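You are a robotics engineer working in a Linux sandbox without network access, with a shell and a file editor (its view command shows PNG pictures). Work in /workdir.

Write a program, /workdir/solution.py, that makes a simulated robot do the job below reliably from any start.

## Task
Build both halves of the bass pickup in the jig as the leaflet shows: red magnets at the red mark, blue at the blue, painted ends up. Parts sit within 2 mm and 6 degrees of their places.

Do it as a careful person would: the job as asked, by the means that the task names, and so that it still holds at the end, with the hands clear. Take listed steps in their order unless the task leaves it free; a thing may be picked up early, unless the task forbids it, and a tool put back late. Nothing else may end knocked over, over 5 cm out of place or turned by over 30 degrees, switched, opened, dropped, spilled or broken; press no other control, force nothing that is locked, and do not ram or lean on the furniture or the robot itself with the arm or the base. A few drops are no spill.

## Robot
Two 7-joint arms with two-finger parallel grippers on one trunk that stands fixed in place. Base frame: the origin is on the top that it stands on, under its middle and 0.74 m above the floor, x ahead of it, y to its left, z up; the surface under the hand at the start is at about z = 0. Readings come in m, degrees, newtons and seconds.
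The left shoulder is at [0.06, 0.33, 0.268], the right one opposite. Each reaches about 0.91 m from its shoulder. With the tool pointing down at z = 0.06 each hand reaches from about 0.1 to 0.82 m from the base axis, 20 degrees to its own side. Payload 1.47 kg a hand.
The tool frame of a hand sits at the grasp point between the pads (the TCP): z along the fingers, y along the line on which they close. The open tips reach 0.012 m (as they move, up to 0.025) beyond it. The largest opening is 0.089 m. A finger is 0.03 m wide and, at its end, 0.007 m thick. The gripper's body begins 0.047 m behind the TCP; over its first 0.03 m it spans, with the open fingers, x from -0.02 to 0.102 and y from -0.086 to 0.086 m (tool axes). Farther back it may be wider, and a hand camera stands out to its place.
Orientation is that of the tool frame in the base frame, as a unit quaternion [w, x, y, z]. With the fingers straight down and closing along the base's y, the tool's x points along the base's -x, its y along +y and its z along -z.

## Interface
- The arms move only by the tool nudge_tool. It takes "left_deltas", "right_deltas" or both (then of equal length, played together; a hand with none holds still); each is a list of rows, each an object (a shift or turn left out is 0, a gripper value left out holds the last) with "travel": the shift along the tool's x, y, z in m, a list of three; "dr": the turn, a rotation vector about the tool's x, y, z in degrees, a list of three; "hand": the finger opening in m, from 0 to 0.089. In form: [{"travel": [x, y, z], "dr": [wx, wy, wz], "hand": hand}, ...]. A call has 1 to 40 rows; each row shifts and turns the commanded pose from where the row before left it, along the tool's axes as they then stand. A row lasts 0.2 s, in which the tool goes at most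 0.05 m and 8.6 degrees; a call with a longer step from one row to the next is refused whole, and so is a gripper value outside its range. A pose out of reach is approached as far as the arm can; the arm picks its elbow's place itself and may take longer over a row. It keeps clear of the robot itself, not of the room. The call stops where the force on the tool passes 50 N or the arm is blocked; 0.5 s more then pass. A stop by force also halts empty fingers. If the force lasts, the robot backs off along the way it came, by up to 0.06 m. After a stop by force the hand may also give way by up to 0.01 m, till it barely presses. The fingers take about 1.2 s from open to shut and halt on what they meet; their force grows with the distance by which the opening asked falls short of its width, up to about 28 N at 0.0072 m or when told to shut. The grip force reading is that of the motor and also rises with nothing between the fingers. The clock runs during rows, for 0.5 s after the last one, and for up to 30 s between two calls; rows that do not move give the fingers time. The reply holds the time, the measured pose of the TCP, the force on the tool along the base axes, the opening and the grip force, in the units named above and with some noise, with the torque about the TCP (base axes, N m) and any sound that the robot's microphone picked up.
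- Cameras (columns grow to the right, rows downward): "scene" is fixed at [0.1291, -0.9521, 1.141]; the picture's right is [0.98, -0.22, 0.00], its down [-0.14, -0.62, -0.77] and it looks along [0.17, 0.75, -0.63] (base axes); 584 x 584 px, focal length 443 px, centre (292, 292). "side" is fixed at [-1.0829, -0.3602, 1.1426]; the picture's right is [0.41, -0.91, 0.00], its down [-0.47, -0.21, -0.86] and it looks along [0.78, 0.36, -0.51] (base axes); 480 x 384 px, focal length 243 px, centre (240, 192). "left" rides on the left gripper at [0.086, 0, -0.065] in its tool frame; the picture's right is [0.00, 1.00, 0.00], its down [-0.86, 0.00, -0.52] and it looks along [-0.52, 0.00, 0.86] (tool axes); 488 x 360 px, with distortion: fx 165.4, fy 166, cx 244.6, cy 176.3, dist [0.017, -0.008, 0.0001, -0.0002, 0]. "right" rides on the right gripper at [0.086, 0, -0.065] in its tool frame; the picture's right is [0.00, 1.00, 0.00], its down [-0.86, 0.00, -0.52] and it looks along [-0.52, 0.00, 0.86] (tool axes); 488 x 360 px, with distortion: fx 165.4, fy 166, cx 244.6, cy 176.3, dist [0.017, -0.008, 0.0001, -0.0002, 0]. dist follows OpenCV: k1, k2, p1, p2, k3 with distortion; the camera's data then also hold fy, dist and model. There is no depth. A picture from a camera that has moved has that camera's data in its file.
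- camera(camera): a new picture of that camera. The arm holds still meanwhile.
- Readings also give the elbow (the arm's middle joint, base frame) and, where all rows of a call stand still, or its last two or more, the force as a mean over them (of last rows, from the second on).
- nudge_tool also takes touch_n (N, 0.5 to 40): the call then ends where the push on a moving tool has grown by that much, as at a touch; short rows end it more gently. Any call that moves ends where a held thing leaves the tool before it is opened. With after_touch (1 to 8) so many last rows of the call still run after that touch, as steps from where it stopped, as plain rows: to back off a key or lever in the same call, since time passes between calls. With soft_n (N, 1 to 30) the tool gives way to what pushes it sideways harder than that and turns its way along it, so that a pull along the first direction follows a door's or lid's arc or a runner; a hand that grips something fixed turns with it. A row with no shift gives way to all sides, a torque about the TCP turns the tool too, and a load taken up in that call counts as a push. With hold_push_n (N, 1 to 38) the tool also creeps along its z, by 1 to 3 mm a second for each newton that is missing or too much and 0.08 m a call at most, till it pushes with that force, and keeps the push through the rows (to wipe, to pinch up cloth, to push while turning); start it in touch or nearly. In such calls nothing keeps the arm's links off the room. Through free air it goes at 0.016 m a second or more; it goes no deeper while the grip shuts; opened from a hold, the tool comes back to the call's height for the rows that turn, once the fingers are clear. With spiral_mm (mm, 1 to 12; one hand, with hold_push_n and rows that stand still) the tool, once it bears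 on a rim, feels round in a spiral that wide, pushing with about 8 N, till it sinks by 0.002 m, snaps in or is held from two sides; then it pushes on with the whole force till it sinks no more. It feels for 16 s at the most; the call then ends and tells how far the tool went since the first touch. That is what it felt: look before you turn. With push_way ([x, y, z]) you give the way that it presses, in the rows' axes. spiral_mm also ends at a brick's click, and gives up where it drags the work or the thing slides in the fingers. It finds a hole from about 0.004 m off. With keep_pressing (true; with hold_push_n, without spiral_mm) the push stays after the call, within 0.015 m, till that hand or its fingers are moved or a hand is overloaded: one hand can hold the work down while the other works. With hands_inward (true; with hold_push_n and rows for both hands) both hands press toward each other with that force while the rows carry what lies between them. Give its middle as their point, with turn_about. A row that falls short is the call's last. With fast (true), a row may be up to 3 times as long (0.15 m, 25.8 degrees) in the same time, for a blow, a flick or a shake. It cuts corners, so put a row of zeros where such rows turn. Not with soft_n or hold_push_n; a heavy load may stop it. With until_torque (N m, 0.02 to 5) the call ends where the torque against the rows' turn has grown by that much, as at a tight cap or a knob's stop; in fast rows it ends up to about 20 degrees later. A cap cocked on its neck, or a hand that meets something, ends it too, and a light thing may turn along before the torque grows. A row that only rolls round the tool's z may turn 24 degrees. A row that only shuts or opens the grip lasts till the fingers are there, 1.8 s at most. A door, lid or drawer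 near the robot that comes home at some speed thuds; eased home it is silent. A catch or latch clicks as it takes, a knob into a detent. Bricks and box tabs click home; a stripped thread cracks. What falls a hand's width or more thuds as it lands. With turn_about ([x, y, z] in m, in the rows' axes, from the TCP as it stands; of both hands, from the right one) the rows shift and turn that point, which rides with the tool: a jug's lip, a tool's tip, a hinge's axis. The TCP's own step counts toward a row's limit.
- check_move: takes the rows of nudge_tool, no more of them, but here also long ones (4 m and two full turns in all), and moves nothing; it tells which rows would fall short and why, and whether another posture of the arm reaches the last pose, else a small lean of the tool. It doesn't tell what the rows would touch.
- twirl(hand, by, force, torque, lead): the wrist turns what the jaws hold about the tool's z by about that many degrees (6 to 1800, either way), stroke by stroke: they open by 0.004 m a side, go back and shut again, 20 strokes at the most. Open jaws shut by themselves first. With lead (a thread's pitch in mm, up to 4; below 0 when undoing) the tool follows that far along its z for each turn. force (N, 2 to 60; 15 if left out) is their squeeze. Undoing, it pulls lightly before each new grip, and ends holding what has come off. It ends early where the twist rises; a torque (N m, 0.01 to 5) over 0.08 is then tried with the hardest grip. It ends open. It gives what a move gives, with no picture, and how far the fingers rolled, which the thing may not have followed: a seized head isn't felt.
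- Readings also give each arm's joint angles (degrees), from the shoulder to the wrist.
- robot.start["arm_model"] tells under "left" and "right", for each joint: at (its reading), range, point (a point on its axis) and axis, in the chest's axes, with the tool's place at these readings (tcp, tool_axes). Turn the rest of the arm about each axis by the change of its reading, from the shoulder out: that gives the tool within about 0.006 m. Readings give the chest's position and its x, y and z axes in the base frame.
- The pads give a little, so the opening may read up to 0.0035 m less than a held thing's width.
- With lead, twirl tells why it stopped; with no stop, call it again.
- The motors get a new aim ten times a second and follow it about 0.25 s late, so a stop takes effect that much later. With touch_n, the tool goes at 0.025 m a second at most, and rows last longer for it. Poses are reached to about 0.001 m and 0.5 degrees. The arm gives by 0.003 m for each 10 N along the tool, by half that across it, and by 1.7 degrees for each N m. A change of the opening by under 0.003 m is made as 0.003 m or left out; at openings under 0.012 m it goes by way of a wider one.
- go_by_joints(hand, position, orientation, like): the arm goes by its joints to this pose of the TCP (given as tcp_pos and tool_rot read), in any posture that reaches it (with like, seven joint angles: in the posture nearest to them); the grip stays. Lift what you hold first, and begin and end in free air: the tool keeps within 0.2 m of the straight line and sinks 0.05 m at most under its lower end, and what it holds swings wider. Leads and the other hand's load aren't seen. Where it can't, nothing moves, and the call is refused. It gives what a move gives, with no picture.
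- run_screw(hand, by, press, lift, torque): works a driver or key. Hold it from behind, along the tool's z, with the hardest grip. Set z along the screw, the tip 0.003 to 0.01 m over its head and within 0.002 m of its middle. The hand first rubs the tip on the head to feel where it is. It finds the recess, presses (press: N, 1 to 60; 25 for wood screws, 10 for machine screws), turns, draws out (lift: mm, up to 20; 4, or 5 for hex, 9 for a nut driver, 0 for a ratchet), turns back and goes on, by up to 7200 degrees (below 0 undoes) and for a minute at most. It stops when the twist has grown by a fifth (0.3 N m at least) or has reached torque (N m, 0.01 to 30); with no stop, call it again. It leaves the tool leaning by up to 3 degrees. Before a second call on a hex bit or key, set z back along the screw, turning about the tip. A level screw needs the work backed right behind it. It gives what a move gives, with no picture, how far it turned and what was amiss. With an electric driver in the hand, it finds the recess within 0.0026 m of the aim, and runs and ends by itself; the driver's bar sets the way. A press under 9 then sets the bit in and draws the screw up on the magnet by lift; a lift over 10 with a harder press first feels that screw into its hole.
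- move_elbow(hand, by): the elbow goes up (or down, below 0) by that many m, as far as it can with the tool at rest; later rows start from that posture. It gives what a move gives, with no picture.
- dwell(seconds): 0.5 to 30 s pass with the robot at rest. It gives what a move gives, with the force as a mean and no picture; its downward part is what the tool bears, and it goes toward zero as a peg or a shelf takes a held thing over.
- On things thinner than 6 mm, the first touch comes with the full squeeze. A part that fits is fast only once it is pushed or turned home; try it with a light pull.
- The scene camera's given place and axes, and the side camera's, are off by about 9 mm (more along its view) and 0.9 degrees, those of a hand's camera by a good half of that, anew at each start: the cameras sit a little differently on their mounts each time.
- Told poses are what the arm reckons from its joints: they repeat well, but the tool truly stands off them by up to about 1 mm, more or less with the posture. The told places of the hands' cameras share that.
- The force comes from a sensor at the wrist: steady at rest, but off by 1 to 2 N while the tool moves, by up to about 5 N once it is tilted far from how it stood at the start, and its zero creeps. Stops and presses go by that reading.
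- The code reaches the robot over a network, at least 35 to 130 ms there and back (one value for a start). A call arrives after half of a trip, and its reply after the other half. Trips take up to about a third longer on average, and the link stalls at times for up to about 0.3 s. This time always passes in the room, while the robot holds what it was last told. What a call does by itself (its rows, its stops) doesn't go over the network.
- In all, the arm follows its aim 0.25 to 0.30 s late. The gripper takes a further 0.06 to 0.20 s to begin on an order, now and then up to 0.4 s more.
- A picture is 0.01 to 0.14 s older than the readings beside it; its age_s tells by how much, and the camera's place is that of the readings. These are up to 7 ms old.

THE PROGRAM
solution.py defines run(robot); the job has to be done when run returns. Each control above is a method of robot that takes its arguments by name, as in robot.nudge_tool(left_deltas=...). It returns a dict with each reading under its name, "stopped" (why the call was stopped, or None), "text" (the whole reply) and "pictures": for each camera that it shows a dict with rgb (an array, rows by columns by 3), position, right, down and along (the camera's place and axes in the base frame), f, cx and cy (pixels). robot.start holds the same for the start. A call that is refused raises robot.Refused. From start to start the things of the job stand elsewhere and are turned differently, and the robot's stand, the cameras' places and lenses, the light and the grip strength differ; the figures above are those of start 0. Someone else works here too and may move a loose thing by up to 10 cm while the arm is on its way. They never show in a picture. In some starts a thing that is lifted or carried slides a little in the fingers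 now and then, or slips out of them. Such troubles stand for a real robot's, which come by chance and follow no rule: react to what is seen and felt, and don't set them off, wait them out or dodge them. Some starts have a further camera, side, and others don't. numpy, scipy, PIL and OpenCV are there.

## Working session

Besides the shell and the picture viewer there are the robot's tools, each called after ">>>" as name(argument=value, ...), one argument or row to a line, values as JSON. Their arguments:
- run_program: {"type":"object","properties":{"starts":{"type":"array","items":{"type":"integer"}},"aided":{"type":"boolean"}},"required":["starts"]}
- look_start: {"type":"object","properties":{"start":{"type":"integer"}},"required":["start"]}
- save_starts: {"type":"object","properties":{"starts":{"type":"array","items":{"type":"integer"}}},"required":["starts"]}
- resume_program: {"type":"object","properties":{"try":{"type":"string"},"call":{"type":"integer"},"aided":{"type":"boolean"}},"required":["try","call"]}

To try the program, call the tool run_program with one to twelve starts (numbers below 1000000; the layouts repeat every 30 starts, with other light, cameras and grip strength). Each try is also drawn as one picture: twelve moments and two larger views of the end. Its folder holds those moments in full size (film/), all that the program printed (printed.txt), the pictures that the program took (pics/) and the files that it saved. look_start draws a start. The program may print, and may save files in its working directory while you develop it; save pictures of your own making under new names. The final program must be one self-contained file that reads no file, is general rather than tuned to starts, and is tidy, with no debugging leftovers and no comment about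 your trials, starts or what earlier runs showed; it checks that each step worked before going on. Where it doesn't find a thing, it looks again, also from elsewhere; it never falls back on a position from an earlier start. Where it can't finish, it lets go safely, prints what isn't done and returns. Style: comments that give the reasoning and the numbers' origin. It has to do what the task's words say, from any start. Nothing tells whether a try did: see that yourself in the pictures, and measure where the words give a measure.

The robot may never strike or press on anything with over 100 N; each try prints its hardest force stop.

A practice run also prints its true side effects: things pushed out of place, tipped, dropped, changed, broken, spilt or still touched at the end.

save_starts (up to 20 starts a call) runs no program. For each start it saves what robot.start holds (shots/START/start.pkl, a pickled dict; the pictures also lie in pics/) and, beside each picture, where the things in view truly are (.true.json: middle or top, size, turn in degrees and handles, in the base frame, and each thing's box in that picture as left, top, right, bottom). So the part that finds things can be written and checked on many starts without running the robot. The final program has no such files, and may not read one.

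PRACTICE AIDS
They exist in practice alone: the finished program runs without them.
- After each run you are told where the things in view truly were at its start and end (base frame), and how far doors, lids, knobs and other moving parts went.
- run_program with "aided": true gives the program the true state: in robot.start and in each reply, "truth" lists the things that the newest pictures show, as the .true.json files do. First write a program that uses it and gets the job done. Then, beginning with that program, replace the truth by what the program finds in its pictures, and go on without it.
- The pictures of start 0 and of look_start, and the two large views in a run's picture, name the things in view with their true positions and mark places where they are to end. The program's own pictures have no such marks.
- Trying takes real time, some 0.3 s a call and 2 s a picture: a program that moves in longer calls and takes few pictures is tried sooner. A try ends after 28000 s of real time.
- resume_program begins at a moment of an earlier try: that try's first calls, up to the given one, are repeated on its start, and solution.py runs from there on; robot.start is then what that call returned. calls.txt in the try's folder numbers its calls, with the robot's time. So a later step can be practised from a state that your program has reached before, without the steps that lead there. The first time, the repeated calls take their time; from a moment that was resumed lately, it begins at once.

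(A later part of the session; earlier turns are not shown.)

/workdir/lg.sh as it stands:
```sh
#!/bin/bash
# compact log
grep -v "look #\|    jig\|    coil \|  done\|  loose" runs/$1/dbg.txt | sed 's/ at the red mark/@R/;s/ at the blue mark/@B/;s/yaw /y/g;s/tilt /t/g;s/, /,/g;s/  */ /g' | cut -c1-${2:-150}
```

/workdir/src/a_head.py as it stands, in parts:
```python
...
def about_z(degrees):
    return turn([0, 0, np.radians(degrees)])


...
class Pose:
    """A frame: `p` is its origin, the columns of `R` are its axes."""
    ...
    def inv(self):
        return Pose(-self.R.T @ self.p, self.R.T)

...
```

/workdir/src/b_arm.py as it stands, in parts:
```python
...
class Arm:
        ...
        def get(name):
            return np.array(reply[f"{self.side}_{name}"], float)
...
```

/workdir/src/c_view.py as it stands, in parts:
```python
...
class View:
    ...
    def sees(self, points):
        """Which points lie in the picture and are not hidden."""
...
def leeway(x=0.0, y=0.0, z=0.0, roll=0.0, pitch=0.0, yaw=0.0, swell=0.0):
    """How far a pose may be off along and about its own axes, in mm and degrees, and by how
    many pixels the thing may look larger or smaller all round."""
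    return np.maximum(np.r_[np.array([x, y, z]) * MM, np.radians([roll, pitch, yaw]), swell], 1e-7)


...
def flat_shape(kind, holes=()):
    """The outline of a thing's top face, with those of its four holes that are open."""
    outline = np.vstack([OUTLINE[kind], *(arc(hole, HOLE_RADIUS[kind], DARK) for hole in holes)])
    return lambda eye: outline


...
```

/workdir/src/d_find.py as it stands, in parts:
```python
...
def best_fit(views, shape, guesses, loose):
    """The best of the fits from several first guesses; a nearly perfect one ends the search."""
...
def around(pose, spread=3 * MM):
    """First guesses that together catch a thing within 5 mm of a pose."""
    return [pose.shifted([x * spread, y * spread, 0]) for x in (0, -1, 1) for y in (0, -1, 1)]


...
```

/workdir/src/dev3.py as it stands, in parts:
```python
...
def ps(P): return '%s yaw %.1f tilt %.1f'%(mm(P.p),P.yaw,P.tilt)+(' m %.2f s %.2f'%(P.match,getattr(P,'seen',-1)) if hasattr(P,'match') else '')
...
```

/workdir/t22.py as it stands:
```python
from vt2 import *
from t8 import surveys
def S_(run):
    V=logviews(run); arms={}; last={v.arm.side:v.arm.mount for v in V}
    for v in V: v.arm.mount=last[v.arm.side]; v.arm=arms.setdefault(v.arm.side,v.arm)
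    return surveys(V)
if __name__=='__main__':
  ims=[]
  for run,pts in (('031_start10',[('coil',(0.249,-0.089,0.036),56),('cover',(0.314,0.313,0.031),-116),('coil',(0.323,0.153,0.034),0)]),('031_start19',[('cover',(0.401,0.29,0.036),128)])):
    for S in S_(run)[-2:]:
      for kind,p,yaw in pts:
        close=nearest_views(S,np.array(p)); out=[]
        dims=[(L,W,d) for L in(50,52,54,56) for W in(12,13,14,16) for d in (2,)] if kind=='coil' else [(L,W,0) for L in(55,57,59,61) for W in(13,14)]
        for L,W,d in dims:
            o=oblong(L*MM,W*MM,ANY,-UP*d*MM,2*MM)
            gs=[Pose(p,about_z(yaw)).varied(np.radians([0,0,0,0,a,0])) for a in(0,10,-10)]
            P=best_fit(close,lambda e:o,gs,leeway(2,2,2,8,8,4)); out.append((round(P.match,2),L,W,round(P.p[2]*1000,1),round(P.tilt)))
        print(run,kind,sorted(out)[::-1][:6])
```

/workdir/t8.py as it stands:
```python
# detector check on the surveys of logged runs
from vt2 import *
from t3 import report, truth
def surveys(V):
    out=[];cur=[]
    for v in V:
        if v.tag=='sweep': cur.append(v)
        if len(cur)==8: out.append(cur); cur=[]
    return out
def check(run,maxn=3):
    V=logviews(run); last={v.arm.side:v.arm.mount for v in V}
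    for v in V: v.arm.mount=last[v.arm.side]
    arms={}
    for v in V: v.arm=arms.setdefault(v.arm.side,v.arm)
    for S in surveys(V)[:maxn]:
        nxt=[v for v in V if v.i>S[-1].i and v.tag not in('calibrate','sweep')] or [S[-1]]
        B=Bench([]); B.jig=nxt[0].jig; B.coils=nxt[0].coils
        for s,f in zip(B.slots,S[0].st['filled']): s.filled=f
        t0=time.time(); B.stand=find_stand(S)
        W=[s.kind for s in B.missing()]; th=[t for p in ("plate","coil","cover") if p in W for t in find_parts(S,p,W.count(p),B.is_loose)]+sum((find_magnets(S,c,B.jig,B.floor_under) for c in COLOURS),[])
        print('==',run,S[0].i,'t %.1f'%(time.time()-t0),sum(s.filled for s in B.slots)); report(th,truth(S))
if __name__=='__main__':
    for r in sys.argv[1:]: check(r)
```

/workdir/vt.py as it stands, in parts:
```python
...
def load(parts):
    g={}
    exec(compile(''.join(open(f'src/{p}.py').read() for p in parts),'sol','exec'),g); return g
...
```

```bash
cd /workdir && for s in 10 12 34; do echo "=== $s"; ./lg.sh 032_start$s 150 | grep -v "settle\|held \[\|TRY .* 0 True\|grip p\|POSTURE\|feel False\|load \[" | head -70; done
```

```text
=== 10
 cal right [1.5,-0.8,-3.4] [-0.55 -0. -0.02] [316.1,-31.9,18.0] y117.9 t0.0 m 1.00 s 1.00
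 cal left [-0.8,-1.0,3.4] [-1.4 -0.16 -0.04] [316.4,-32.3,18.0] y118.0 t0.0 m 0.98 s 0.97
 part [334.0,299.8,17.9] y129.3 t9.3 m 1.00 s 1.00 TRUE d [-0.1,0.7,-1.0] y129.0 t8
TUMBLE cover half
 offer upturned cover [300.1,-25.3,181.0] y180.0 t88.1 m 0.57 s 0.88 moved [-0.3,-0.9,0.3] y0.0 t1.7
 offer upturned cover [300.0,-25.0,181.2] y180.0 t89.3 m 0.62 s 0.92 moved [0.1,-0.2,-0.3] y0.0 t1.2
now upturned cover
 part [387.1,140.1,23.0] y-96.3 t0.0 m 0.95 s 1.00 TRUE d [0.1,0.1,1.0] y-96.0 t0
TUMBLE cover soft
 part [323.3,140.3,23.6] y94.8 t0.0 m 1.00 s 1.00 TRUE d [0.3,0.3,-0.4] y-85.0 t0
TUMBLE coil soft
 part [255.8,324.4,15.4] y163.4 t0.0 m 0.92 s 1.00 TRUE d [-0.2,-0.6,-0.6] y-16.0 t0
TUMBLE coil soft
 REFUSED go_by_joints it found no way there; nothing moved
 OOR the right arm finds no way to [0.257 0.325 0.11 ] [256.9,325.2,58.0] y105.0 t72.0 [72.0,51.0,2.0,61.0,-2.0,68.0,1.0]
tumble setback the right arm finds no way to [0.257 0.325 0.11 ]
 feel True short [-0.3,0.8,-2.7] p [263.3,-7.8,44.3] f [0.6,-0.8,0.1] w 56.1
PLAN a plate@R right plate cost 0.5 drawback 0.0 [259.3,140.2,16.3] y87.9 t0.0 m 1.00 s 1.00 real 553
 part [258.9,139.3,19.6] y87.7 t0.0 m 1.00 s 1.00 TRUE d [-0.1,-0.7,1.6] y-92.0 t0
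 seated a plate@R True off [0.3,-0.1,0.7] y0.1 t0.2 m 1.00 s 1.00 TRUE d [0.2,0.2,0.4] y-62.0 t0
PLAN a plate@B right plate cost 0.1 drawback 0.0 [259.5,230.2,16.7] y93.0 t0.0 m 1.00 s 1.00 real 626
 part [259.1,228.0,19.2] y92.7 t0.0 m 1.00 s 1.00 TRUE d [0.1,-1.0,1.2] y-87.0 t0
 feel True short [-0.2,-0.6,-6.3] p [316.9,14.9,47.4] f [0.5,-1.0,0.5] w 25.8
 TRY plate 0 False
 feel True short [-0.5,-0.5,-6.2] p [315.8,15.6,47.2] f [0.8,-0.9,0.5] w 25.8
 TRY plate 1 False
 feel True short [-0.3,-0.3,-3.3] p [316.9,13.3,44.3] f [0.5,-0.9,0.4] w 25.8
 TRY plate 2 True
 seated a plate@B True off [0.1,-0.3,0.6] y0.4 t0.2 m 1.00 s 1.00 TRUE d [-0.1,-0.0,0.9] y-62.0 t0
PLAN a coil@R right coil cost 0.0 drawback 0.0 [263.2,-8.8,34.0] y117.9 t0.0 real 731
 part [262.6,-7.4,32.8] y118.0 t0.0 m 0.98 s 1.00 TRUE d [-0.4,0.6,-1.2] y118.0 t0
 feel True short [-0.6,-0.3,-4.3] p [315.3,-77.8,52.3] f [-0.1,-0.4,0.0] w 25.8
 seated a coil@R True off [-0.1,-0.1,-0.3] y-0.3 t1.6 m 0.83 s 1.00 TRUE d [-0.2,-0.1,-2.4] y117.0 t3
 seated a coil@R False off [1.2,1.1,3.3] y-0.5 t4.8 m 0.98 s 1.00 TRUE d [-1.8,0.1,1.3] y117.0 t3
 seated a coil@R True off [-0.0,0.1,0.3] y-0.1 t0.7 m 1.00 s 1.00 TRUE d [1.2,-0.7,-1.1] y117.0 t3
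 seated a plate@B True off [0.0,-0.3,0.2] y0.5 t1.3 m 1.00 s 1.00 TRUE d [0.3,0.1,-0.7] y-62.0 t0
PLAN a coil@B left coil on edge cost 0.9 drawback 0.0 [322.5,152.0,34.4] y0.2 t0.0 real 935
 part [323.6,152.2,36.1] y0.1 t0.0 m 0.96 s 1.00 TRUE d [0.6,-0.8,2.1] y0.0 t90
 offer coil [298.9,-25.3,167.6] y-180.0 t41.2 m 0.93 s 0.77 moved [0.8,1.5,-0.9] y-0.0 t1.2
 offer coil [298.8,-25.1,167.4] y-180.0 t41.0 m 0.91 s 0.85 moved [0.1,-0.0,-0.2] y-0.0 t0.2
 seated a coil@B True off [0.4,0.0,-0.9] y0.0 t0.3 m 0.90 s 1.00 TRUE d [0.3,-0.2,-0.7] y118.0 t180
PLAN a cover@R left upturned cover cost 2.3 drawback 0.0 [332.9,299.1,17.7] y122.3 t6.9 m 0.97 s 1.00 real 1193
 part [332.6,299.3,18.4] y122.2 t8.2 m 0.99 s 1.00 TRUE d [-0.5,0.3,-0.6] y-58.0 t172
 offer cover [299.5,-23.9,181.7] y179.8 t87.7 m 0.63 s 0.80 moved [0.1,-1.1,-1.8] y0.0 t2.4
 offer cover [299.6,-23.9,181.6] y179.8 t87.9 m 0.68 s 0.87 moved [-0.1,0.1,-0.0] y0.0 t0.2
 feel True short [-0.3,-0.2,-6.5] p [316.6,-79.1,57.3] f [0.8,-1.1,0.6] w 31.3
 TRY cover 0 False
 feel True short [0.1,-0.6,-6.2] p [317.2,-79.6,57.3] f [0.9,-1.0,0.5] w 31.3
 TRY cover 1 False
 feel True short [-0.2,-0.6,-7.1] p [317.4,-79.7,57.7] f [0.5,-0.8,0.8] w 31.3
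 TRY cover 2 False
 feel True short [0.7,-0.8,-18.2] p [317.0,-78.7,68.9] f [1.0,-1.1,0.0] w 31.3
 TRY cover 3 False
 feel True short [-0.6,-0.3,-6.6] p [317.1,-78.4,57.5] f [-0.2,-1.3,1.1] w 30.9
 TRY cover 4 False
 feel True short [-0.1,-0.7,-6.4] p [316.5,-79.6,57.4] f [1.0,-1.1,0.6] w 30.9
 TRY cover 5 False
 feel True short [-0.5,-0.6,-14.2] p [317.8,-80.6,65.0] f [0.8,-1.3,2.2] w 30.9
 TRY cover 6 False
 feel True short [-0.2,-0.8,-18.1] p [316.2,-77.2,69.2] f [0.6,-1.0,1.3] w 30.9
 TRY cover 7 False
 feel True short [0.2,-0.7,-4.4] p [265.0,-8.8,48.3] f [0.9,-1.1,0.7] w 30.9
 !! seat a cover@R would not go in
 seated a coil@R False off [2.2,1.5,3.3] y-1.8 t5.2 m 0.93 s 1.00 TRUE d [-1.7,1.1,1.3] y118.0 t3
 seated a cover@R False off [2.7,2.5,-0.6] y-1.0 t5.1 m 0.90 s 1.00 TRUE d [47.6,-70.8,5.4] y-62.0 t0
 seated a coil@R False off [-0.1,0.1,0.2] y-0.1 t1.1 m 0.98 s 1.00 TRUE d [0.9,0.1,-1.7] y118.0 t3
 seated a cover@R False off [0.1,1.4,-3.3] y-1.7 t5.8 m 0.90 s 1.00 TRUE d [50.6,-73.0,2.8] y-62.0 t0
 seated a coil@B True off [-0.0,-0.1,-0.3] y0.3 t1.4 m 0.95 s 1.00 TRUE d [1.1,-0.6,-0.7] y118.0 t180
PLAN a coil@R left coil cost 0.8 drawback 0.0 [316.2,-79.4,36.6] y116.7 t0.0 m 0.85 s 0.67 real 1813
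 part [316.2,-78.6,36.1] y117.5 t0.0 m 0.85 s 1.00 TRUE d [0.2,1.4,-1.9] y118.0 t3
=== 12
 cal right [1.4,-5.4,2.9] [-0.03 0.17 0.14] [205.0,-87.6,18.0] y145.0 t0.0 m 1.00 s 1.00
 cal left [1.5,0.8,-5.1] [-0.24 0.14 0.09] [205.0,-87.7,18.0] y145.2 t0.0 m 1.00 s 1.00
 part [334.7,271.6,14.2] y140.6 t0.0 m 0.97 s 1.00 TRUE d [0.7,-0.4,0.2] y141.0 t0
TUMBLE cover half
 offer cover [298.9,-23.1,179.9] y179.7 t83.1 m 0.57 s 0.82 moved [0.9,0.5,-2.9] y-0.0 t6.9
 offer upturned cover [300.3,-26.6,181.6] y179.7 t89.6 m 0.63 s 0.95 moved [-1.5,-2.1,3.2] y-0.0 t7.3
now upturned cover
 part [336.5,90.1,22.4] y-96.4 t0.0 m 0.98 s 1.00 TRUE d [-0.5,0.1,0.4] y-96.0 t0
TUMBLE cover soft
 part [272.8,89.5,23.2] y95.2 t0.0 m 0.99 s 1.00 TRUE d [-0.2,-0.5,-0.8] y-85.0 t0
TUMBLE coil soft
 part [240.5,274.5,15.1] y177.5 t0.0 m 0.98 s 1.00 TRUE d [-0.5,-0.5,-0.9] y-2.0 t0
TUMBLE coil soft
 REFUSED go_by_joints it found no way there; nothing moved
 OOR the right arm finds no way to [0.241 0.275 0.11 ] [241.1,275.1,58.0] y105.0 t72.0 [73.0,38.0,0.0,82.0,0.0,60.0,-14.0]
tumble setback the right arm finds no way to [0.241 0.275 0.11 ]
 feel True short [0.0,0.3,-2.7] p [148.6,-90.6,45.1] f [0.3,0.3,0.3] w 56.0
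PLAN a plate@R right plate cost 0.4 drawback 0.0 [209.2,90.1,17.7] y-92.0 t0.0 real 546
 part [208.5,90.9,17.8] y-92.1 t0.0 m 1.00 s 1.00 TRUE d [-0.5,0.9,-0.2] y-92.0 t0
 feel True short [0.6,0.4,-5.4] p [225.5,-129.0,44.7] f [-0.4,0.2,0.2] w 25.9
 TRY plate 0 False
 feel True short [-0.1,0.9,-6.1] p [226.6,-128.8,45.4] f [0.1,-0.1,-0.2] w 25.9
 TRY plate 1 False
 feel True short [-0.0,0.5,-4.1] p [225.5,-128.4,43.4] f [0.1,0.0,0.7] w 25.9
 TRY plate 2 True
 seated a plate@R True off [-0.4,-0.1,0.4] y-0.1 t0.5 m 1.00 s 1.00 TRUE d [-0.1,0.2,0.6] y-35.0 t0
PLAN a plate@B right plate cost 0.2 drawback 0.0 [209.0,180.0,17.8] y-86.9 t0.0 real 657
 part [208.5,180.6,18.5] y-87.2 t0.0 m 1.00 s 1.00 TRUE d [-0.5,0.6,0.5] y-87.0 t0
 feel True short [-0.4,0.4,-6.2] p [186.1,-47.4,46.4] f [0.3,-0.2,0.8] w 25.9
 TRY plate 0 False
 feel True short [-0.2,0.5,-6.5] p [186.5,-47.4,46.4] f [0.2,-0.3,0.7] w 25.9
 TRY plate 1 False
 feel True short [0.1,-0.1,-3.0] p [184.5,-47.3,43.5] f [-0.2,-0.5,0.8] w 25.9
 TRY plate 2 True
 seated a plate@B True off [-0.5,0.2,0.5] y-0.2 t0.8 m 1.00 s 1.00 TRUE d [-0.2,-0.7,0.5] y-35.0 t0
PLAN a coil@R right coil cost 0.0 drawback 0.0 [148.5,-90.2,34.0] y-35.0 t0.0 real 779
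 part [149.8,-90.5,33.1] y-35.3 t0.0 m 0.99 s 1.00 TRUE d [0.8,-0.5,-0.9] y-35.0 t0
 STOP stopped in row 1 (right hand): the held thing left the tool; the commanded pose is now the measured one t 334.8
 !! seat a part has slipped out of the right hand
 seated a plate@R True off [-0.1,0.5,1.1] y0.1 t2.1 m 0.97 s 1.00 TRUE d [-0.9,-0.2,1.2] y-35.0 t0
 seated a plate@B False off [-0.2,0.8,1.3] y0.0 t2.6 m 0.97 s 1.00 TRUE d [-0.6,-0.5,1.2] y-35.0 t0
 seated a plate@B False off [-0.5,0.9,1.0] y-0.7 t2.7 m 0.97 s 1.00 TRUE d [-0.7,-0.9,0.8] y-35.0 t0
PLAN a plate@B left plate cost 13.9 drawback 3.8 [185.1,-47.1,19.8] y145.1 t0.0 m 0.97 s 0.67 real 941
 part [185.5,-47.9,21.0] y145.2 t0.0 m 0.92 s 1.00 TRUE d [0.5,-0.9,1.0] y-35.0 t0
 seated a plate@B True off [-0.3,0.1,0.7] y0.0 t0.5 m 0.95 s 1.00 TRUE d [0.6,-0.2,0.7] y-35.0 t0
PLAN a coil@R left coil cost 0.2 drawback 0.0 [149.9,-89.5,33.8] y145.0 t0.0 m 0.96 s 0.67 real 1041
 part [148.5,-89.5,32.8] y145.3 t0.0 m 1.00 s 1.00 TRUE d [-0.5,0.5,-1.2] y-35.0 t0
 feel True short [0.7,-0.2,-4.1] p [226.2,-129.4,52.1] f [-0.1,0.2,0.1] w 25.9
 seated a coil@R True off [0.3,0.0,-0.6] y0.1 t0.7 m 0.98 s 1.00 TRUE d [-0.1,0.2,-0.3] y-35.0 t0
PLAN a coil@B left coil on edge cost 1.2 drawback 0.0 [271.0,105.1,34.5] y0.3 t0.0 real 1128
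 part [268.6,100.0,41.1] y0.7 t0.0 m 0.83 s 1.00 TRUE d [-5.4,-5.0,7.1] y0.0 t90
 !! close_on the fingers did not get hold of a coil on edge part
 !! take the fingers did not get hold of a coil on edge part
 seated a coil@R True off [-0.0,0.1,0.1] y0.2 t0.6 m 0.97 s 1.00 TRUE d [-0.2,0.1,0.0] y-35.0 t0
 seated a plate@B True off [0.2,0.9,1.2] y0.2 t2.2 m 0.95 s 1.00 TRUE d [0.2,-0.2,0.9] y-35.0 t0
PLAN a coil@B right coil on edge cost 1.3 drawback 0.0 [307.4,102.7,33.6] y-1.5 t0.0 real 1308
 part [308.2,103.8,33.2] y-1.0 t0.0 m 0.96 s 1.00 TRUE d [1.2,0.8,-0.8] y-1.0 t90
 offer coil [299.5,22.7,168.2] y179.9 t40.2 m 0.95 s 0.78 moved [0.1,0.7,-2.3] y0.0 t0.0
 offer coil [299.4,22.9,168.3] y179.9 t40.5 m 0.93 s 0.83 moved [0.1,-0.1,0.2] y-0.0 t0.3
 feel True short [-0.4,0.2,-2.2] p [184.7,-46.8,50.3] f [-0.5,0.2,0.4] w 25.9
 seated a coil@B True off [0.2,0.1,-0.5] y0.1 t0.8 m 0.92 s 1.00 TRUE d [0.1,0.3,-0.4] y-35.0 t180
PLAN a cover@R left upturned cover cost 1.5 drawback 0.0 [341.4,275.2,14.4] y126.6 t0.0 m 0.99 s 1.00 real 1553
 part [342.0,275.3,14.7] y126.8 t0.0 m 0.98 s 1.00 TRUE d [1.0,0.3,0.7] y-53.0 t180
 STOP stopped (left hand): the held thing left the tool; the commanded pose is now the measured one t 610.2
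 !! hand_over a part has slipped out of the left hand
 seated a coil@R True off [-0.2,-0.1,-0.2] y0.2 t0.5 m 1.00 s 1.00 
 seated a coil@B True off [-0.1,0.1,0.1] y0.5 t1.0 m 0.93 s 1.00 
PLAN a cover@R right upturned cover cost 1.5 drawback 0.0 [294.9,263.5,14.5] y-45.2 t0.0 real 1708
 part [294.8,263.5,14.7] y-45.7 t0.0 m 0.97 s 1.00 
 offer upturned cover [298.1,29.6,176.7] y-179.9 t79.8 m 0.57 s 0.81 moved [2.0,-2.7,3.7] y-0.0 t10.0
=== 34
 cal right [-0.3,-3.7,-4.7] [0.22 0.07 0.05] [254.9,-35.7,18.0] y-57.5 t0.0 m 1.00 s 1.00
 cal left [-4.5,3.8,-0.5] [ 0.24 -0.45 -0.25] [254.9,-36.5,18.0] y-57.7 t0.0 m 1.00 s 0.98
 part [307.5,312.2,13.8] y172.3 t0.0 m 0.99 s 1.00 TRUE d [0.5,0.2,-0.2] y172.0 t0
TUMBLE cover half
 offer upturned cover [299.7,-25.6,180.9] y179.9 t89.7 m 0.72 s 0.91 moved [0.2,-0.5,-0.5] y-0.0 t0.3
 offer upturned cover [299.9,-26.1,180.7] y179.9 t90.0 m 0.70 s 0.94 moved [-0.1,0.2,0.5] y-0.0 t0.3
now upturned cover
 part [387.0,140.3,21.9] y-95.9 t0.0 m 1.00 s 1.00 
TUMBLE cover soft
 part [322.6,230.3,22.8] y86.1 t0.0 m 1.00 s 1.00 
 feel True short [0.2,0.3,-0.9] p [322.8,230.0,35.4] f [-0.2,0.4,0.5] w 67.9
TUMBLE coil soft
 part [326.1,155.0,24.6] y98.6 t0.0 m 1.00 s 1.00 
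TUMBLE coil soft
PLAN a plate@R left plate cost 0.7 drawback 0.0 [258.2,140.1,16.8] y87.9 t0.0 m 1.00 s 1.00 real 635
 part [259.3,139.4,18.3] y88.0 t0.0 m 1.00 s 1.00 
 feel True short [-0.6,0.0,-2.0] p [252.3,9.0,43.3] f [-0.3,0.0,0.4] w 25.9
 seated a plate@R True off [0.1,-0.0,0.6] y0.0 t1.3 m 0.95 s 1.00 
PLAN a plate@B left plate cost 0.4 drawback 0.0 [258.2,230.1,17.6] y92.9 t0.0 m 1.00 s 1.00 real 758
 part [259.4,229.5,18.5] y92.9 t0.0 m 1.00 s 1.00 
 feel True short [0.3,-0.0,-4.5] p [259.3,-84.2,46.6] f [-0.2,0.2,1.0] w 25.9
 TRY plate 0 False
 feel True short [0.2,0.0,-4.3] p [259.0,-83.8,46.1] f [-1.0,1.7,0.9] w 25.9
 TRY plate 1 False
 feel True short [0.2,0.1,-4.5] p [259.4,-85.1,46.5] f [-0.4,0.5,1.1] w 25.9
 TRY plate 2 False
 TRY plate 3 True
 seated a plate@B True off [-0.3,0.1,1.1] y0.2 t1.0 m 1.00 s 1.00 
PLAN a coil@R left coil on edge cost 1.0 drawback 0.0 [326.5,243.6,33.4] y-15.6 t0.0 real 873
 part [327.9,243.5,33.8] y-15.3 t0.0 m 0.93 s 1.00 
 offer coil [299.8,-25.1,169.6] y180.0 t38.9 m 0.95 s 0.77 moved [0.1,-0.2,-0.0] y0.0 t1.1
 offer coil [299.8,-25.0,169.7] y180.0 t38.7 m 0.94 s 0.85 moved [-0.1,-0.1,-0.0] y0.0 t0.1
 seated a coil@R True off [-0.1,-0.0,-0.3] y-0.0 t0.3 m 0.98 s 1.00 
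PLAN a coil@B right coil on edge cost 1.7 drawback 0.0 [341.6,159.3,32.4] y-55.3 t0.0 real 1069
 part [342.9,162.3,30.7] y-56.1 t0.0 m 0.96 s 1.00 
 offer coil [300.6,19.8,169.0] y-179.7 t40.7 m 0.91 s 0.76 moved [0.1,3.8,-3.4] y-0.0 t0.3
 offer coil [300.6,19.9,168.9] y-179.7 t41.3 m 0.90 s 0.84 moved [-0.0,-0.2,0.0] y-0.0 t0.7
 feel True short [-0.4,0.1,-1.8] p [257.6,-82.2,49.9] f [-0.3,0.6,0.5] w 25.9
 seated a coil@B True off [-0.1,0.0,-0.3] y-0.0 t0.1 m 0.88 s 1.00 
PLAN a cover@R left upturned cover cost 1.2 drawback 0.0 [305.8,311.8,13.8] y21.5 t0.0 m 1.00 s 1.00 real 1273
 part [306.5,311.9,14.2] y21.4 t0.0 m 0.98 s 1.00 
 offer cover [299.6,-25.1,179.7] y179.9 t89.9 m 0.78 s 0.81 moved [0.2,0.3,-0.2] y-0.0 t0.3
 offer cover [299.7,-25.3,179.6] y179.9 t89.9 m 0.80 s 0.87 moved [-0.1,0.0,0.2] y-0.0 t0.2
 feel True short [-0.3,-0.1,-3.0] p [252.4,10.1,53.9] f [-0.1,0.0,0.5] w 30.8
 seated a cover@R True off [-0.4,0.5,0.1] y-0.1 t0.3 m 1.00 s 1.00 TRUE d [-0.0,0.2,0.6] y122.0 t0
PLAN a cover@B right cover cost 10.4 drawback 2.0 [419.2,105.2,7.2] y-40.4 t0.0 real 1468
 part [423.0,103.4,5.3] y-38.9 t0.0 m 0.82 s 1.00 TRUE d [3.0,-1.6,-16.7] y141.0 t179
 feel True short [0.1,0.6,-10.5] p [413.9,111.5,31.7] f [0.2,0.2,0.2] w 42.3
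 !! close_on the fingers met something on their way to a cover part
 !! take the fingers met something on their way to a cover part
 seated a cover@R True off [-0.1,0.5,0.1] y-0.1 t0.3 m 0.94 s 1.00 TRUE d [0.7,-0.4,0.0] y122.0 t0
 seated a coil@B True off [-0.2,-0.1,0.5] y-0.5 t1.5 m 0.97 s 1.00 TRUE d [-0.6,-0.4,0.7] y122.0 t180
PLAN a cover@B left upturned cover cost 10.3 drawback 0.0 [420.1,105.0,20.0] y-38.7 t0.0 real 1602
 part [420.8,104.8,22.0] y-39.5 t0.0 m 0.98 s 1.00 TRUE d [0.8,-0.2,-0.0] y141.0 t179
 feel True short [0.6,0.5,-1.9] p [420.0,104.7,35.6] f [-1.5,0.8,0.8] w 72.8
 offer cover [299.2,-27.4,179.4] y180.0 t89.6 m 0.77 s 0.80 moved [0.8,1.2,-0.2] y0.0 t0.3
 offer cover [299.4,-27.4,179.4] y180.0 t89.5 m 0.78 s 0.87 moved [-0.2,0.0,0.0] y0.0 t0.1
 feel True short [-0.4,-0.3,-2.2] p [257.4,-80.9,53.5] f [0.1,0.2,0.6] w 31.1
 seated a cover@B True off [-0.4,0.4,-0.1] y-0.4 t0.3 m 1.00 s 1.00 TRUE d [-0.8,-0.1,0.4] y-58.0 t0
 seated a cover@R True off [-0.3,0.5,-0.1] y-0.0 t0.1 m 1.00 s 1.00 TRUE d [0.2,0.4,0.4] y122.0 t0
 seated a cover@B True off [-0.1,0.8,0.3] y-0.4 t0.6 m 1.00 s 1.00 TRUE d [-0.4,0.1,0.6] y-58.0 t0
END real 1898
```

```bash
cd /workdir && grep "loose" runs/032_start28/dbg.txt | head -32; cat > t24.py <<'E'
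from t22 import *
SS=S_('032_start28')
S=SS[1]
print([v.i for v in S],[v.arm.side for v in S])
ims=[np.clip(v.rgb,0,255).astype(np.uint8)[...,::-1] for v in S]
cv2.imwrite('v/a.png',np.vstack([np.hstack(ims[i:i+2]) for i in range(0,8,2)]))
E
python3 t24.py
```

```text
  loose plate [258.2, 139.6, 18.0] yaw 87.9 tilt 0.0 m 0.66 s 1.00
  loose plate [258.1, 229.4, 18.1] yaw 93.0 tilt 0.0 m 0.62 s 1.00
  loose coil [323.4, 140.2, 24.5] yaw 95.3 tilt 0.0 m 0.65 s 1.00
  loose coil [282.6, 312.9, 16.1] yaw 81.5 tilt 0.0 m 0.63 s 1.00
  loose red [284.2, -233.4, 32.0] yaw -0.0 tilt 0.0 m 0.96 s -1.00
  loose red [336.9, -297.2, 32.0] yaw 0.0 tilt 0.0 m 0.88 s -1.00
  loose red [283.8, -201.3, 32.0] yaw 0.0 tilt 0.0 m 0.87 s -1.00
  loose red [394.1, -270.8, 4.0] yaw -142.2 tilt 90.0 m 0.62 s 1.00
  loose blue [336.3, -233.0, 32.0] yaw 0.0 tilt 0.0 m 0.99 s -1.00
  loose blue [336.2, -200.6, 32.0] yaw 0.0 tilt 0.0 m 0.91 s -1.00
  loose blue [284.5, -265.4, 32.0] yaw 0.0 tilt 0.0 m 0.85 s -1.00
  loose blue [284.7, -328.6, 20.0] yaw 0.0 tilt 0.0 m 0.83 s -1.00
  loose cover [371.4, 294.7, 17.8] yaw 171.5 tilt 17.6 m 0.77 s 1.00
  loose cover [400.7, 98.1, 22.7] yaw 100.4 tilt 0.0 m 0.70 s 1.00
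  loose plate [386.5, 286.9, 3.5] yaw -5.2 tilt 0.0 m 0.73 s 1.00
  loose plate [258.3, 229.9, 18.1] yaw 93.3 tilt 0.0 m 0.68 s 1.00
  loose coil [282.2, 313.5, 15.8] yaw 80.9 tilt 0.0 m 0.75 s 0.98
  loose coil on edge [321.9, 154.7, 35.9] yaw -0.3 tilt 0.0 m 0.74 s 1.00
  loose red [284.3, -200.8, 32.0] yaw 0.0 tilt 0.0 m 1.00 s -1.00
  loose red [284.4, -233.0, 32.0] yaw 0.0 tilt 0.0 m 1.00 s -1.00
  loose red [336.8, -297.0, 32.0] yaw 0.0 tilt 0.0 m 0.86 s -1.00
  loose red [393.7, -270.4, 4.0] yaw -140.1 tilt 90.0 m 0.76 s 0.94
  loose blue [336.8, -232.8, 32.0] yaw 0.0 tilt 0.0 m 1.00 s -1.00
  loose blue [336.4, -200.6, 32.0] yaw -0.0 tilt 0.0 m 1.00 s -1.00
  loose blue [284.5, -328.4, 20.0] yaw 0.0 tilt 0.0 m 0.95 s -1.00
  loose blue [284.6, -265.1, 32.0] yaw 0.0 tilt 0.0 m 0.95 s -1.00
  loose upturned cover [385.1, 290.7, 17.0] yaw 174.7 tilt 16.1 m 0.86 s 0.92
  loose cover on edge [235.9, 589.3, 38.2] yaw 0.8 tilt 0.0 m 0.58 s 0.67
  loose plate [258.3, 229.1, 17.2] yaw 92.8 tilt 0.0 m 0.70 s 0.82
  loose plate [280.9, 298.4, 10.7] yaw 80.3 tilt 0.0 m 0.64 s 1.00
  loose coil on edge [323.5, 154.2, 34.2] yaw 180.0 tilt 0.0 m 0.71 s 1.00
  loose coil [283.6, 312.7, 15.5] yaw 81.5 tilt 0.0 m 0.67 s 1.00
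[20, 21, 22, 23, 24, 25, 26, 27] ['right', 'right', 'right', 'right', 'left', 'left', 'left', 'left']
```

View /workdir/v/a.png

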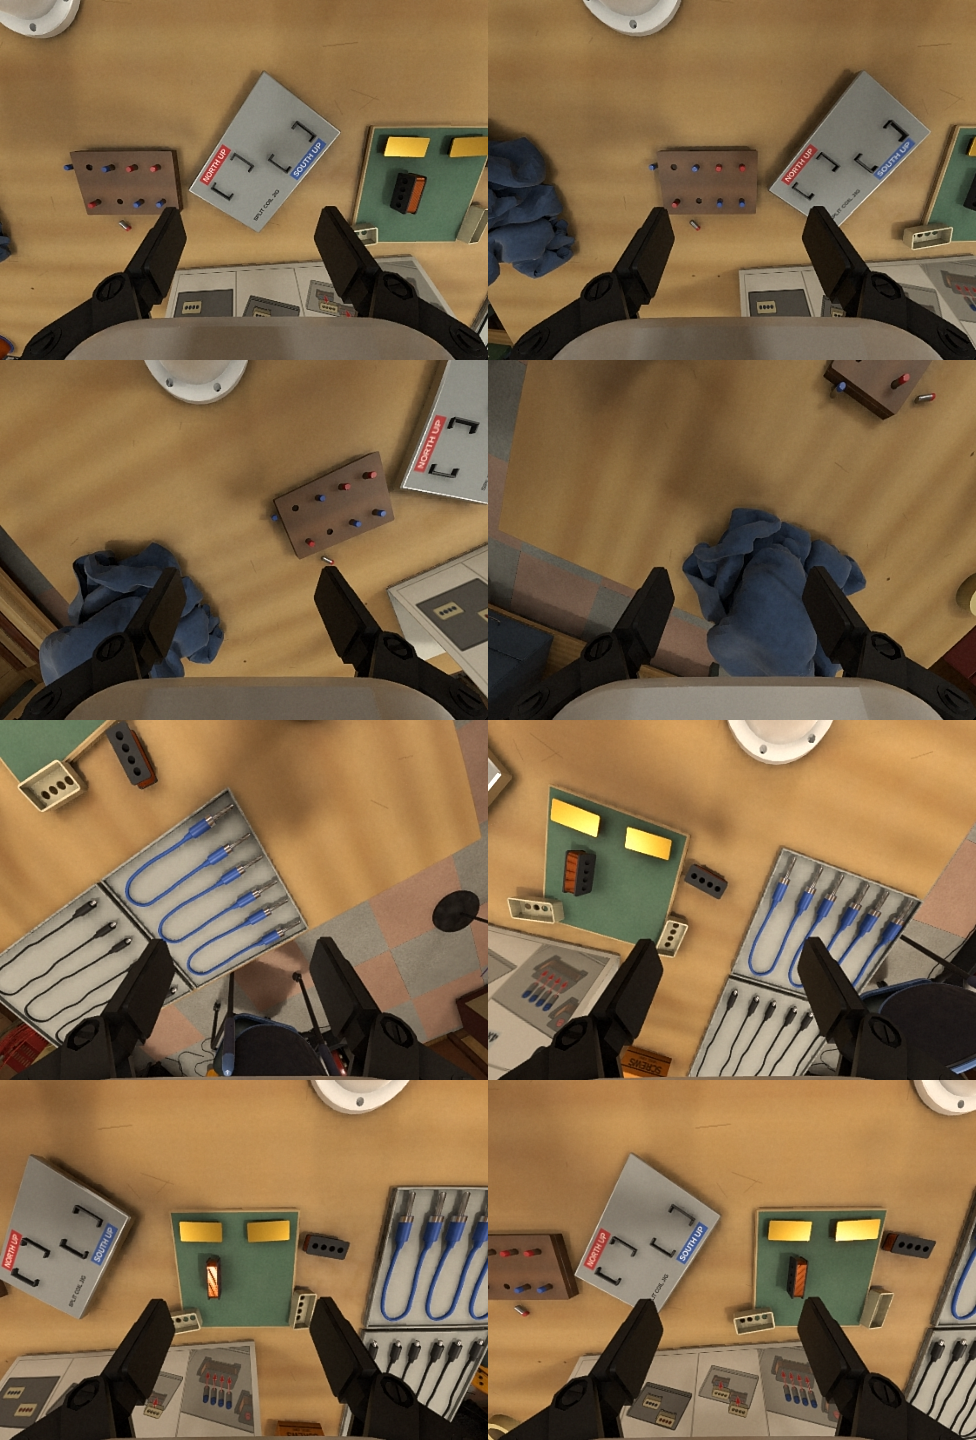

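```bash
cd /workdir && cat > t24.py <<'E'
from t22 import *
SS=S_('032_start28')
for S in SS[:3]:
  print('--',S[0].i)
  for p,yaw in (([.259,.140,.018],88),([.259,.230,.018],93)):
    P=Pose(p,about_z(yaw))
    for v in S:
        if v.sees(np.array([p]))[0]:
            r=best_fit([v],flat_shape('plate'),around(P),leeway(3,3,0,0,0,3))
            print(v.i,v.arm.side,(v.tool.p*1000).round(),ps(P.inv()@r),'%.2f'%r.match, ((r.p-P.p)*1000).round(1))
L=pickle.load(open('runs/032_start28/log.pkl','rb'))
for i in range(0,30):
    tag,side,rep,o=L[i]; pic=o['pictures'][side]
    print(i,tag,side,np.round((np.array(o[side+'_tcp_pos'])-rep[side+'_tcp_pos'])*1000,1) if side+'_tcp_pos' in o else None,pic.get('age_s'),pic['f'],pic['cx'],pic['cy'],pic['dist'], np.round(rep[side+'_joint angles']))
E
python3 t24.py
```

```text
-- 0
0 left [352.  21. 160.] [-0.3, 1.1, -0.0] yaw 0.6 tilt 0.0 1.00 [-1.1 -0.3 -0. ]
1 left [352. 156. 160.] [-0.6, -0.4, -0.0] yaw 0.6 tilt 0.0 1.00 [ 0.4 -0.6 -0. ]
2 left [351. 303. 160.] [-0.3, -2.2, 0.0] yaw 0.7 tilt 0.0 1.00 [ 2.2 -0.4  0. ]
7 right [ 352. -115.  160.] [1.0, 1.5, 0.0] yaw 0.4 tilt 0.0 1.00 [-1.5  1.   0. ]
0 left [352.  21. 160.] [-0.2, 2.2, 0.0] yaw 0.6 tilt 0.0 1.00 [-2.2 -0.3  0. ]
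1 left [352. 156. 160.] [-0.7, 0.7, 0.0] yaw 0.6 tilt 0.0 1.00 [-0.6 -0.8  0. ]
2 left [351. 303. 160.] [-0.6, -1.1, 0.0] yaw 0.6 tilt 0.0 1.00 [ 1.1 -0.5  0. ]
-- 20
20 right [296. -75. 160.] [1.3, 1.6, 0.0] yaw 0.0 tilt 0.0 1.00 [-1.5  1.3  0. ]
25 left [293. 354. 160.] [0.4, -2.3, 0.0] yaw 0.7 tilt 0.0 1.00 [2.3 0.3 0. ]
26 left [296. 196. 160.] [-0.3, -0.6, 0.0] yaw 0.9 tilt 0.0 1.00 [ 0.6 -0.3  0. ]
27 left [297.  61. 160.] [-0.2, 0.7, 0.0] yaw 0.6 tilt 0.0 1.00 [-0.7 -0.2  0. ]
20 right [296. -75. 160.] [1.1, 1.9, 0.0] yaw -0.0 tilt 0.0 1.00 [-2.  1.  0.]
25 left [293. 354. 160.] [-0.2, -1.2, 0.0] yaw 0.6 tilt 0.0 1.00 [ 1.2 -0.1  0. ]
26 left [296. 196. 160.] [-0.1, 0.5, 0.0] yaw 0.4 tilt 0.0 1.00 [-0.5 -0.1  0. ]
27 left [297.  61. 160.] [0.1, 1.7, 0.0] yaw 0.8 tilt 0.0 1.00 [-1.7 -0.   0. ]
-- 28
28 left [377. -19. 160.] [-1.2, 1.8, 0.0] yaw 0.6 tilt 0.0 1.00 [-1.8 -1.2  0. ]
29 left [377. 116. 160.] [-1.1, 0.1, -0.0] yaw 0.7 tilt 0.0 1.00 [-0.1 -1.1 -0. ]
30 left [377. 254. 160.] [-0.7, -1.6, 0.0] yaw 0.6 tilt 0.0 1.00 [ 1.6 -0.8  0. ]
28 left [377. -19. 160.] [-1.3, 2.9, 0.0] yaw 0.8 tilt 0.0 0.87 [-2.8 -1.5  0. ]
29 left [377. 116. 160.] [-1.1, 1.2, -0.0] yaw 0.7 tilt 0.0 1.00 [-1.1 -1.2 -0. ]
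30 left [377. 254. 160.] [-0.9, -0.4, 0.0] yaw 0.7 tilt 0.0 1.00 [ 0.5 -0.9  0. ]
0 sweep left None 0.114 165.4 244.6 176.3 [ 0.017 -0.008  0.    -0.     0.   ] [  47.    5.   -5.  122.   11.   65. -144.]
1 sweep left None 0.106 165.4 244.6 176.3 [ 0.017 -0.008  0.    -0.     0.   ] [  27.   -9.   -1.  137.    7.   66. -157.]
2 sweep left None 0.086 165.4 244.6 176.3 [ 0.017 -0.008  0.    -0.     0.   ] [   4.  -18.   -1.  145.    3.   67. -169.]
3 sweep left None 0.112 165.4 244.6 176.3 [ 0.017 -0.008  0.    -0.     0.   ] [ -28.  -14.   -2.  142.    3.   67. -168.]
4 sweep right None 0.105 165.4 244.6 176.3 [ 0.017 -0.008  0.    -0.     0.   ] [ -51.   -5.    5.  132.    4.   67. -168.]
5 sweep right None 0.107 165.4 244.6 176.3 [ 0.017 -0.008  0.    -0.     0.   ] [ -19.  -17.   -2.  144.    3.   67. -168.]
6 sweep right None 0.097 165.4 244.6 176.3 [ 0.017 -0.008  0.    -0.     0.   ] [  13.  -16.    0.  143.    4.   67. -168.]
7 sweep right None 0.11 165.4 244.6 176.3 [ 0.017 -0.008  0.    -0.     0.   ] [  30.   -6.    1.  134.    9.   65. -153.]
8 calibrate right None 0.106 165.4 244.6 176.3 [ 0.017 -0.008  0.    -0.     0.   ] [  45.   -4.    2.  149.    0.   35. -133.]
9 calibrate right None 0.08 165.4 244.6 176.3 [ 0.017 -0.008  0.    -0.     0.   ] [ 45. -10.   3. 158.   1.  32. -44.]
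10 calibrate right None 0.108 165.4 244.6 176.3 [ 0.017 -0.008  0.    -0.     0.   ] [ 51. -15.   4. 156.   2.  39.  53.]
11 calibrate left None 0.104 165.4 244.6 176.3 [ 0.017 -0.008  0.    -0.     0.   ] [  54.   11.    3.  130.   -1.   39. -122.]
12 calibrate left None 0.109 165.4 244.6 176.3 [ 0.017 -0.008  0.    -0.     0.   ] [ 56.   6.   2. 139.  -1.  35. -31.]
13 calibrate left None 0.106 165.4 244.6 176.3 [ 0.017 -0.008  0.    -0.     0.   ] [ 58.   4.   6. 135.  -1.  41.  64.]
14 take right None 0.107 165.4 244.6 176.3 [ 0.017 -0.008  0.    -0.     0.   ] [  52.   26.   -0.  110.   -0.   44. -139.]
15 hand_over left None 0.115 165.4 244.6 176.3 [ 0.017 -0.008  0.    -0.     0.   ] [ -9. -11.  10. 166.  90.  92. -65.]
16 hand_over left None 0.09 165.4 244.6 176.3 [ 0.017 -0.008  0.    -0.     0.   ] [ -9.  12.   9. 160.  89.  88. -82.]
17 hand_over left None 0.091 165.4 244.6 176.3 [ 0.017 -0.008  0.    -0.     0.   ] [ -9.  19.  12. 158.  92.  98. -86.]
18 take left None 0.098 165.4 244.6 176.3 [ 0.017 -0.008  0.    -0.     0.   ] [  -4.   -9.   -1.  156.   27.   40. -126.]
19 take right None 0.089 165.4 244.6 176.3 [ 0.017 -0.008  0.    -0.     0.   ] [ 60.  25.   1. 112.  -1.  44.  56.]
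20 sweep right None 0.102 165.4 244.6 176.3 [ 0.017 -0.008  0.    -0.     0.   ] [  38.  -10.    3.  138.   12.   64. -145.]
21 sweep right None 0.083 165.4 244.6 176.3 [ 0.017 -0.008  0.    -0.     0.   ] [  23.  -24.   -1.  150.    6.   68. -160.]
22 sweep right None 0.108 165.4 244.6 176.3 [ 0.017 -0.008  0.    -0.     0.   ] [ -11.  -31.   -2.  155.    2.   70. -169.]
23 sweep right None 0.091 165.4 244.6 176.3 [ 0.017 -0.008  0.    -0.     0.   ] [ -46.  -18.   -2.  145.    3.   67. -168.]
24 sweep left None 0.092 165.4 244.6 176.3 [ 0.017 -0.008  0.    -0.     0.   ] [ -44.  -20.   -2.  147.    3.   68. -168.]
25 sweep left None 0.095 165.4 244.6 176.3 [ 0.017 -0.008  0.    -0.     0.   ] [  -7.  -30.   -2.  155.    2.   70. -169.]
26 sweep left None 0.107 165.4 244.6 176.3 [ 0.017 -0.008  0.    -0.     0.   ] [  25.  -23.   -1.  149.    6.   67. -158.]
27 sweep left None 0.101 165.4 244.6 176.3 [ 0.017 -0.008  0.    -0.     0.   ] [  42.   -8.    1.  136.   12.   64. -143.]
28 sweep left None 0.112 165.4 244.6 176.3 [ 0.017 -0.008  0.    -0.     0.   ] [  41.   13.    2.  112.   11.   67. -142.]
29 sweep left None 0.102 165.4 244.6 176.3 [ 0.017 -0.008  0.    -0.     0.   ] [  33.   -2.   -3.  129.    8.   66. -154.]
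```

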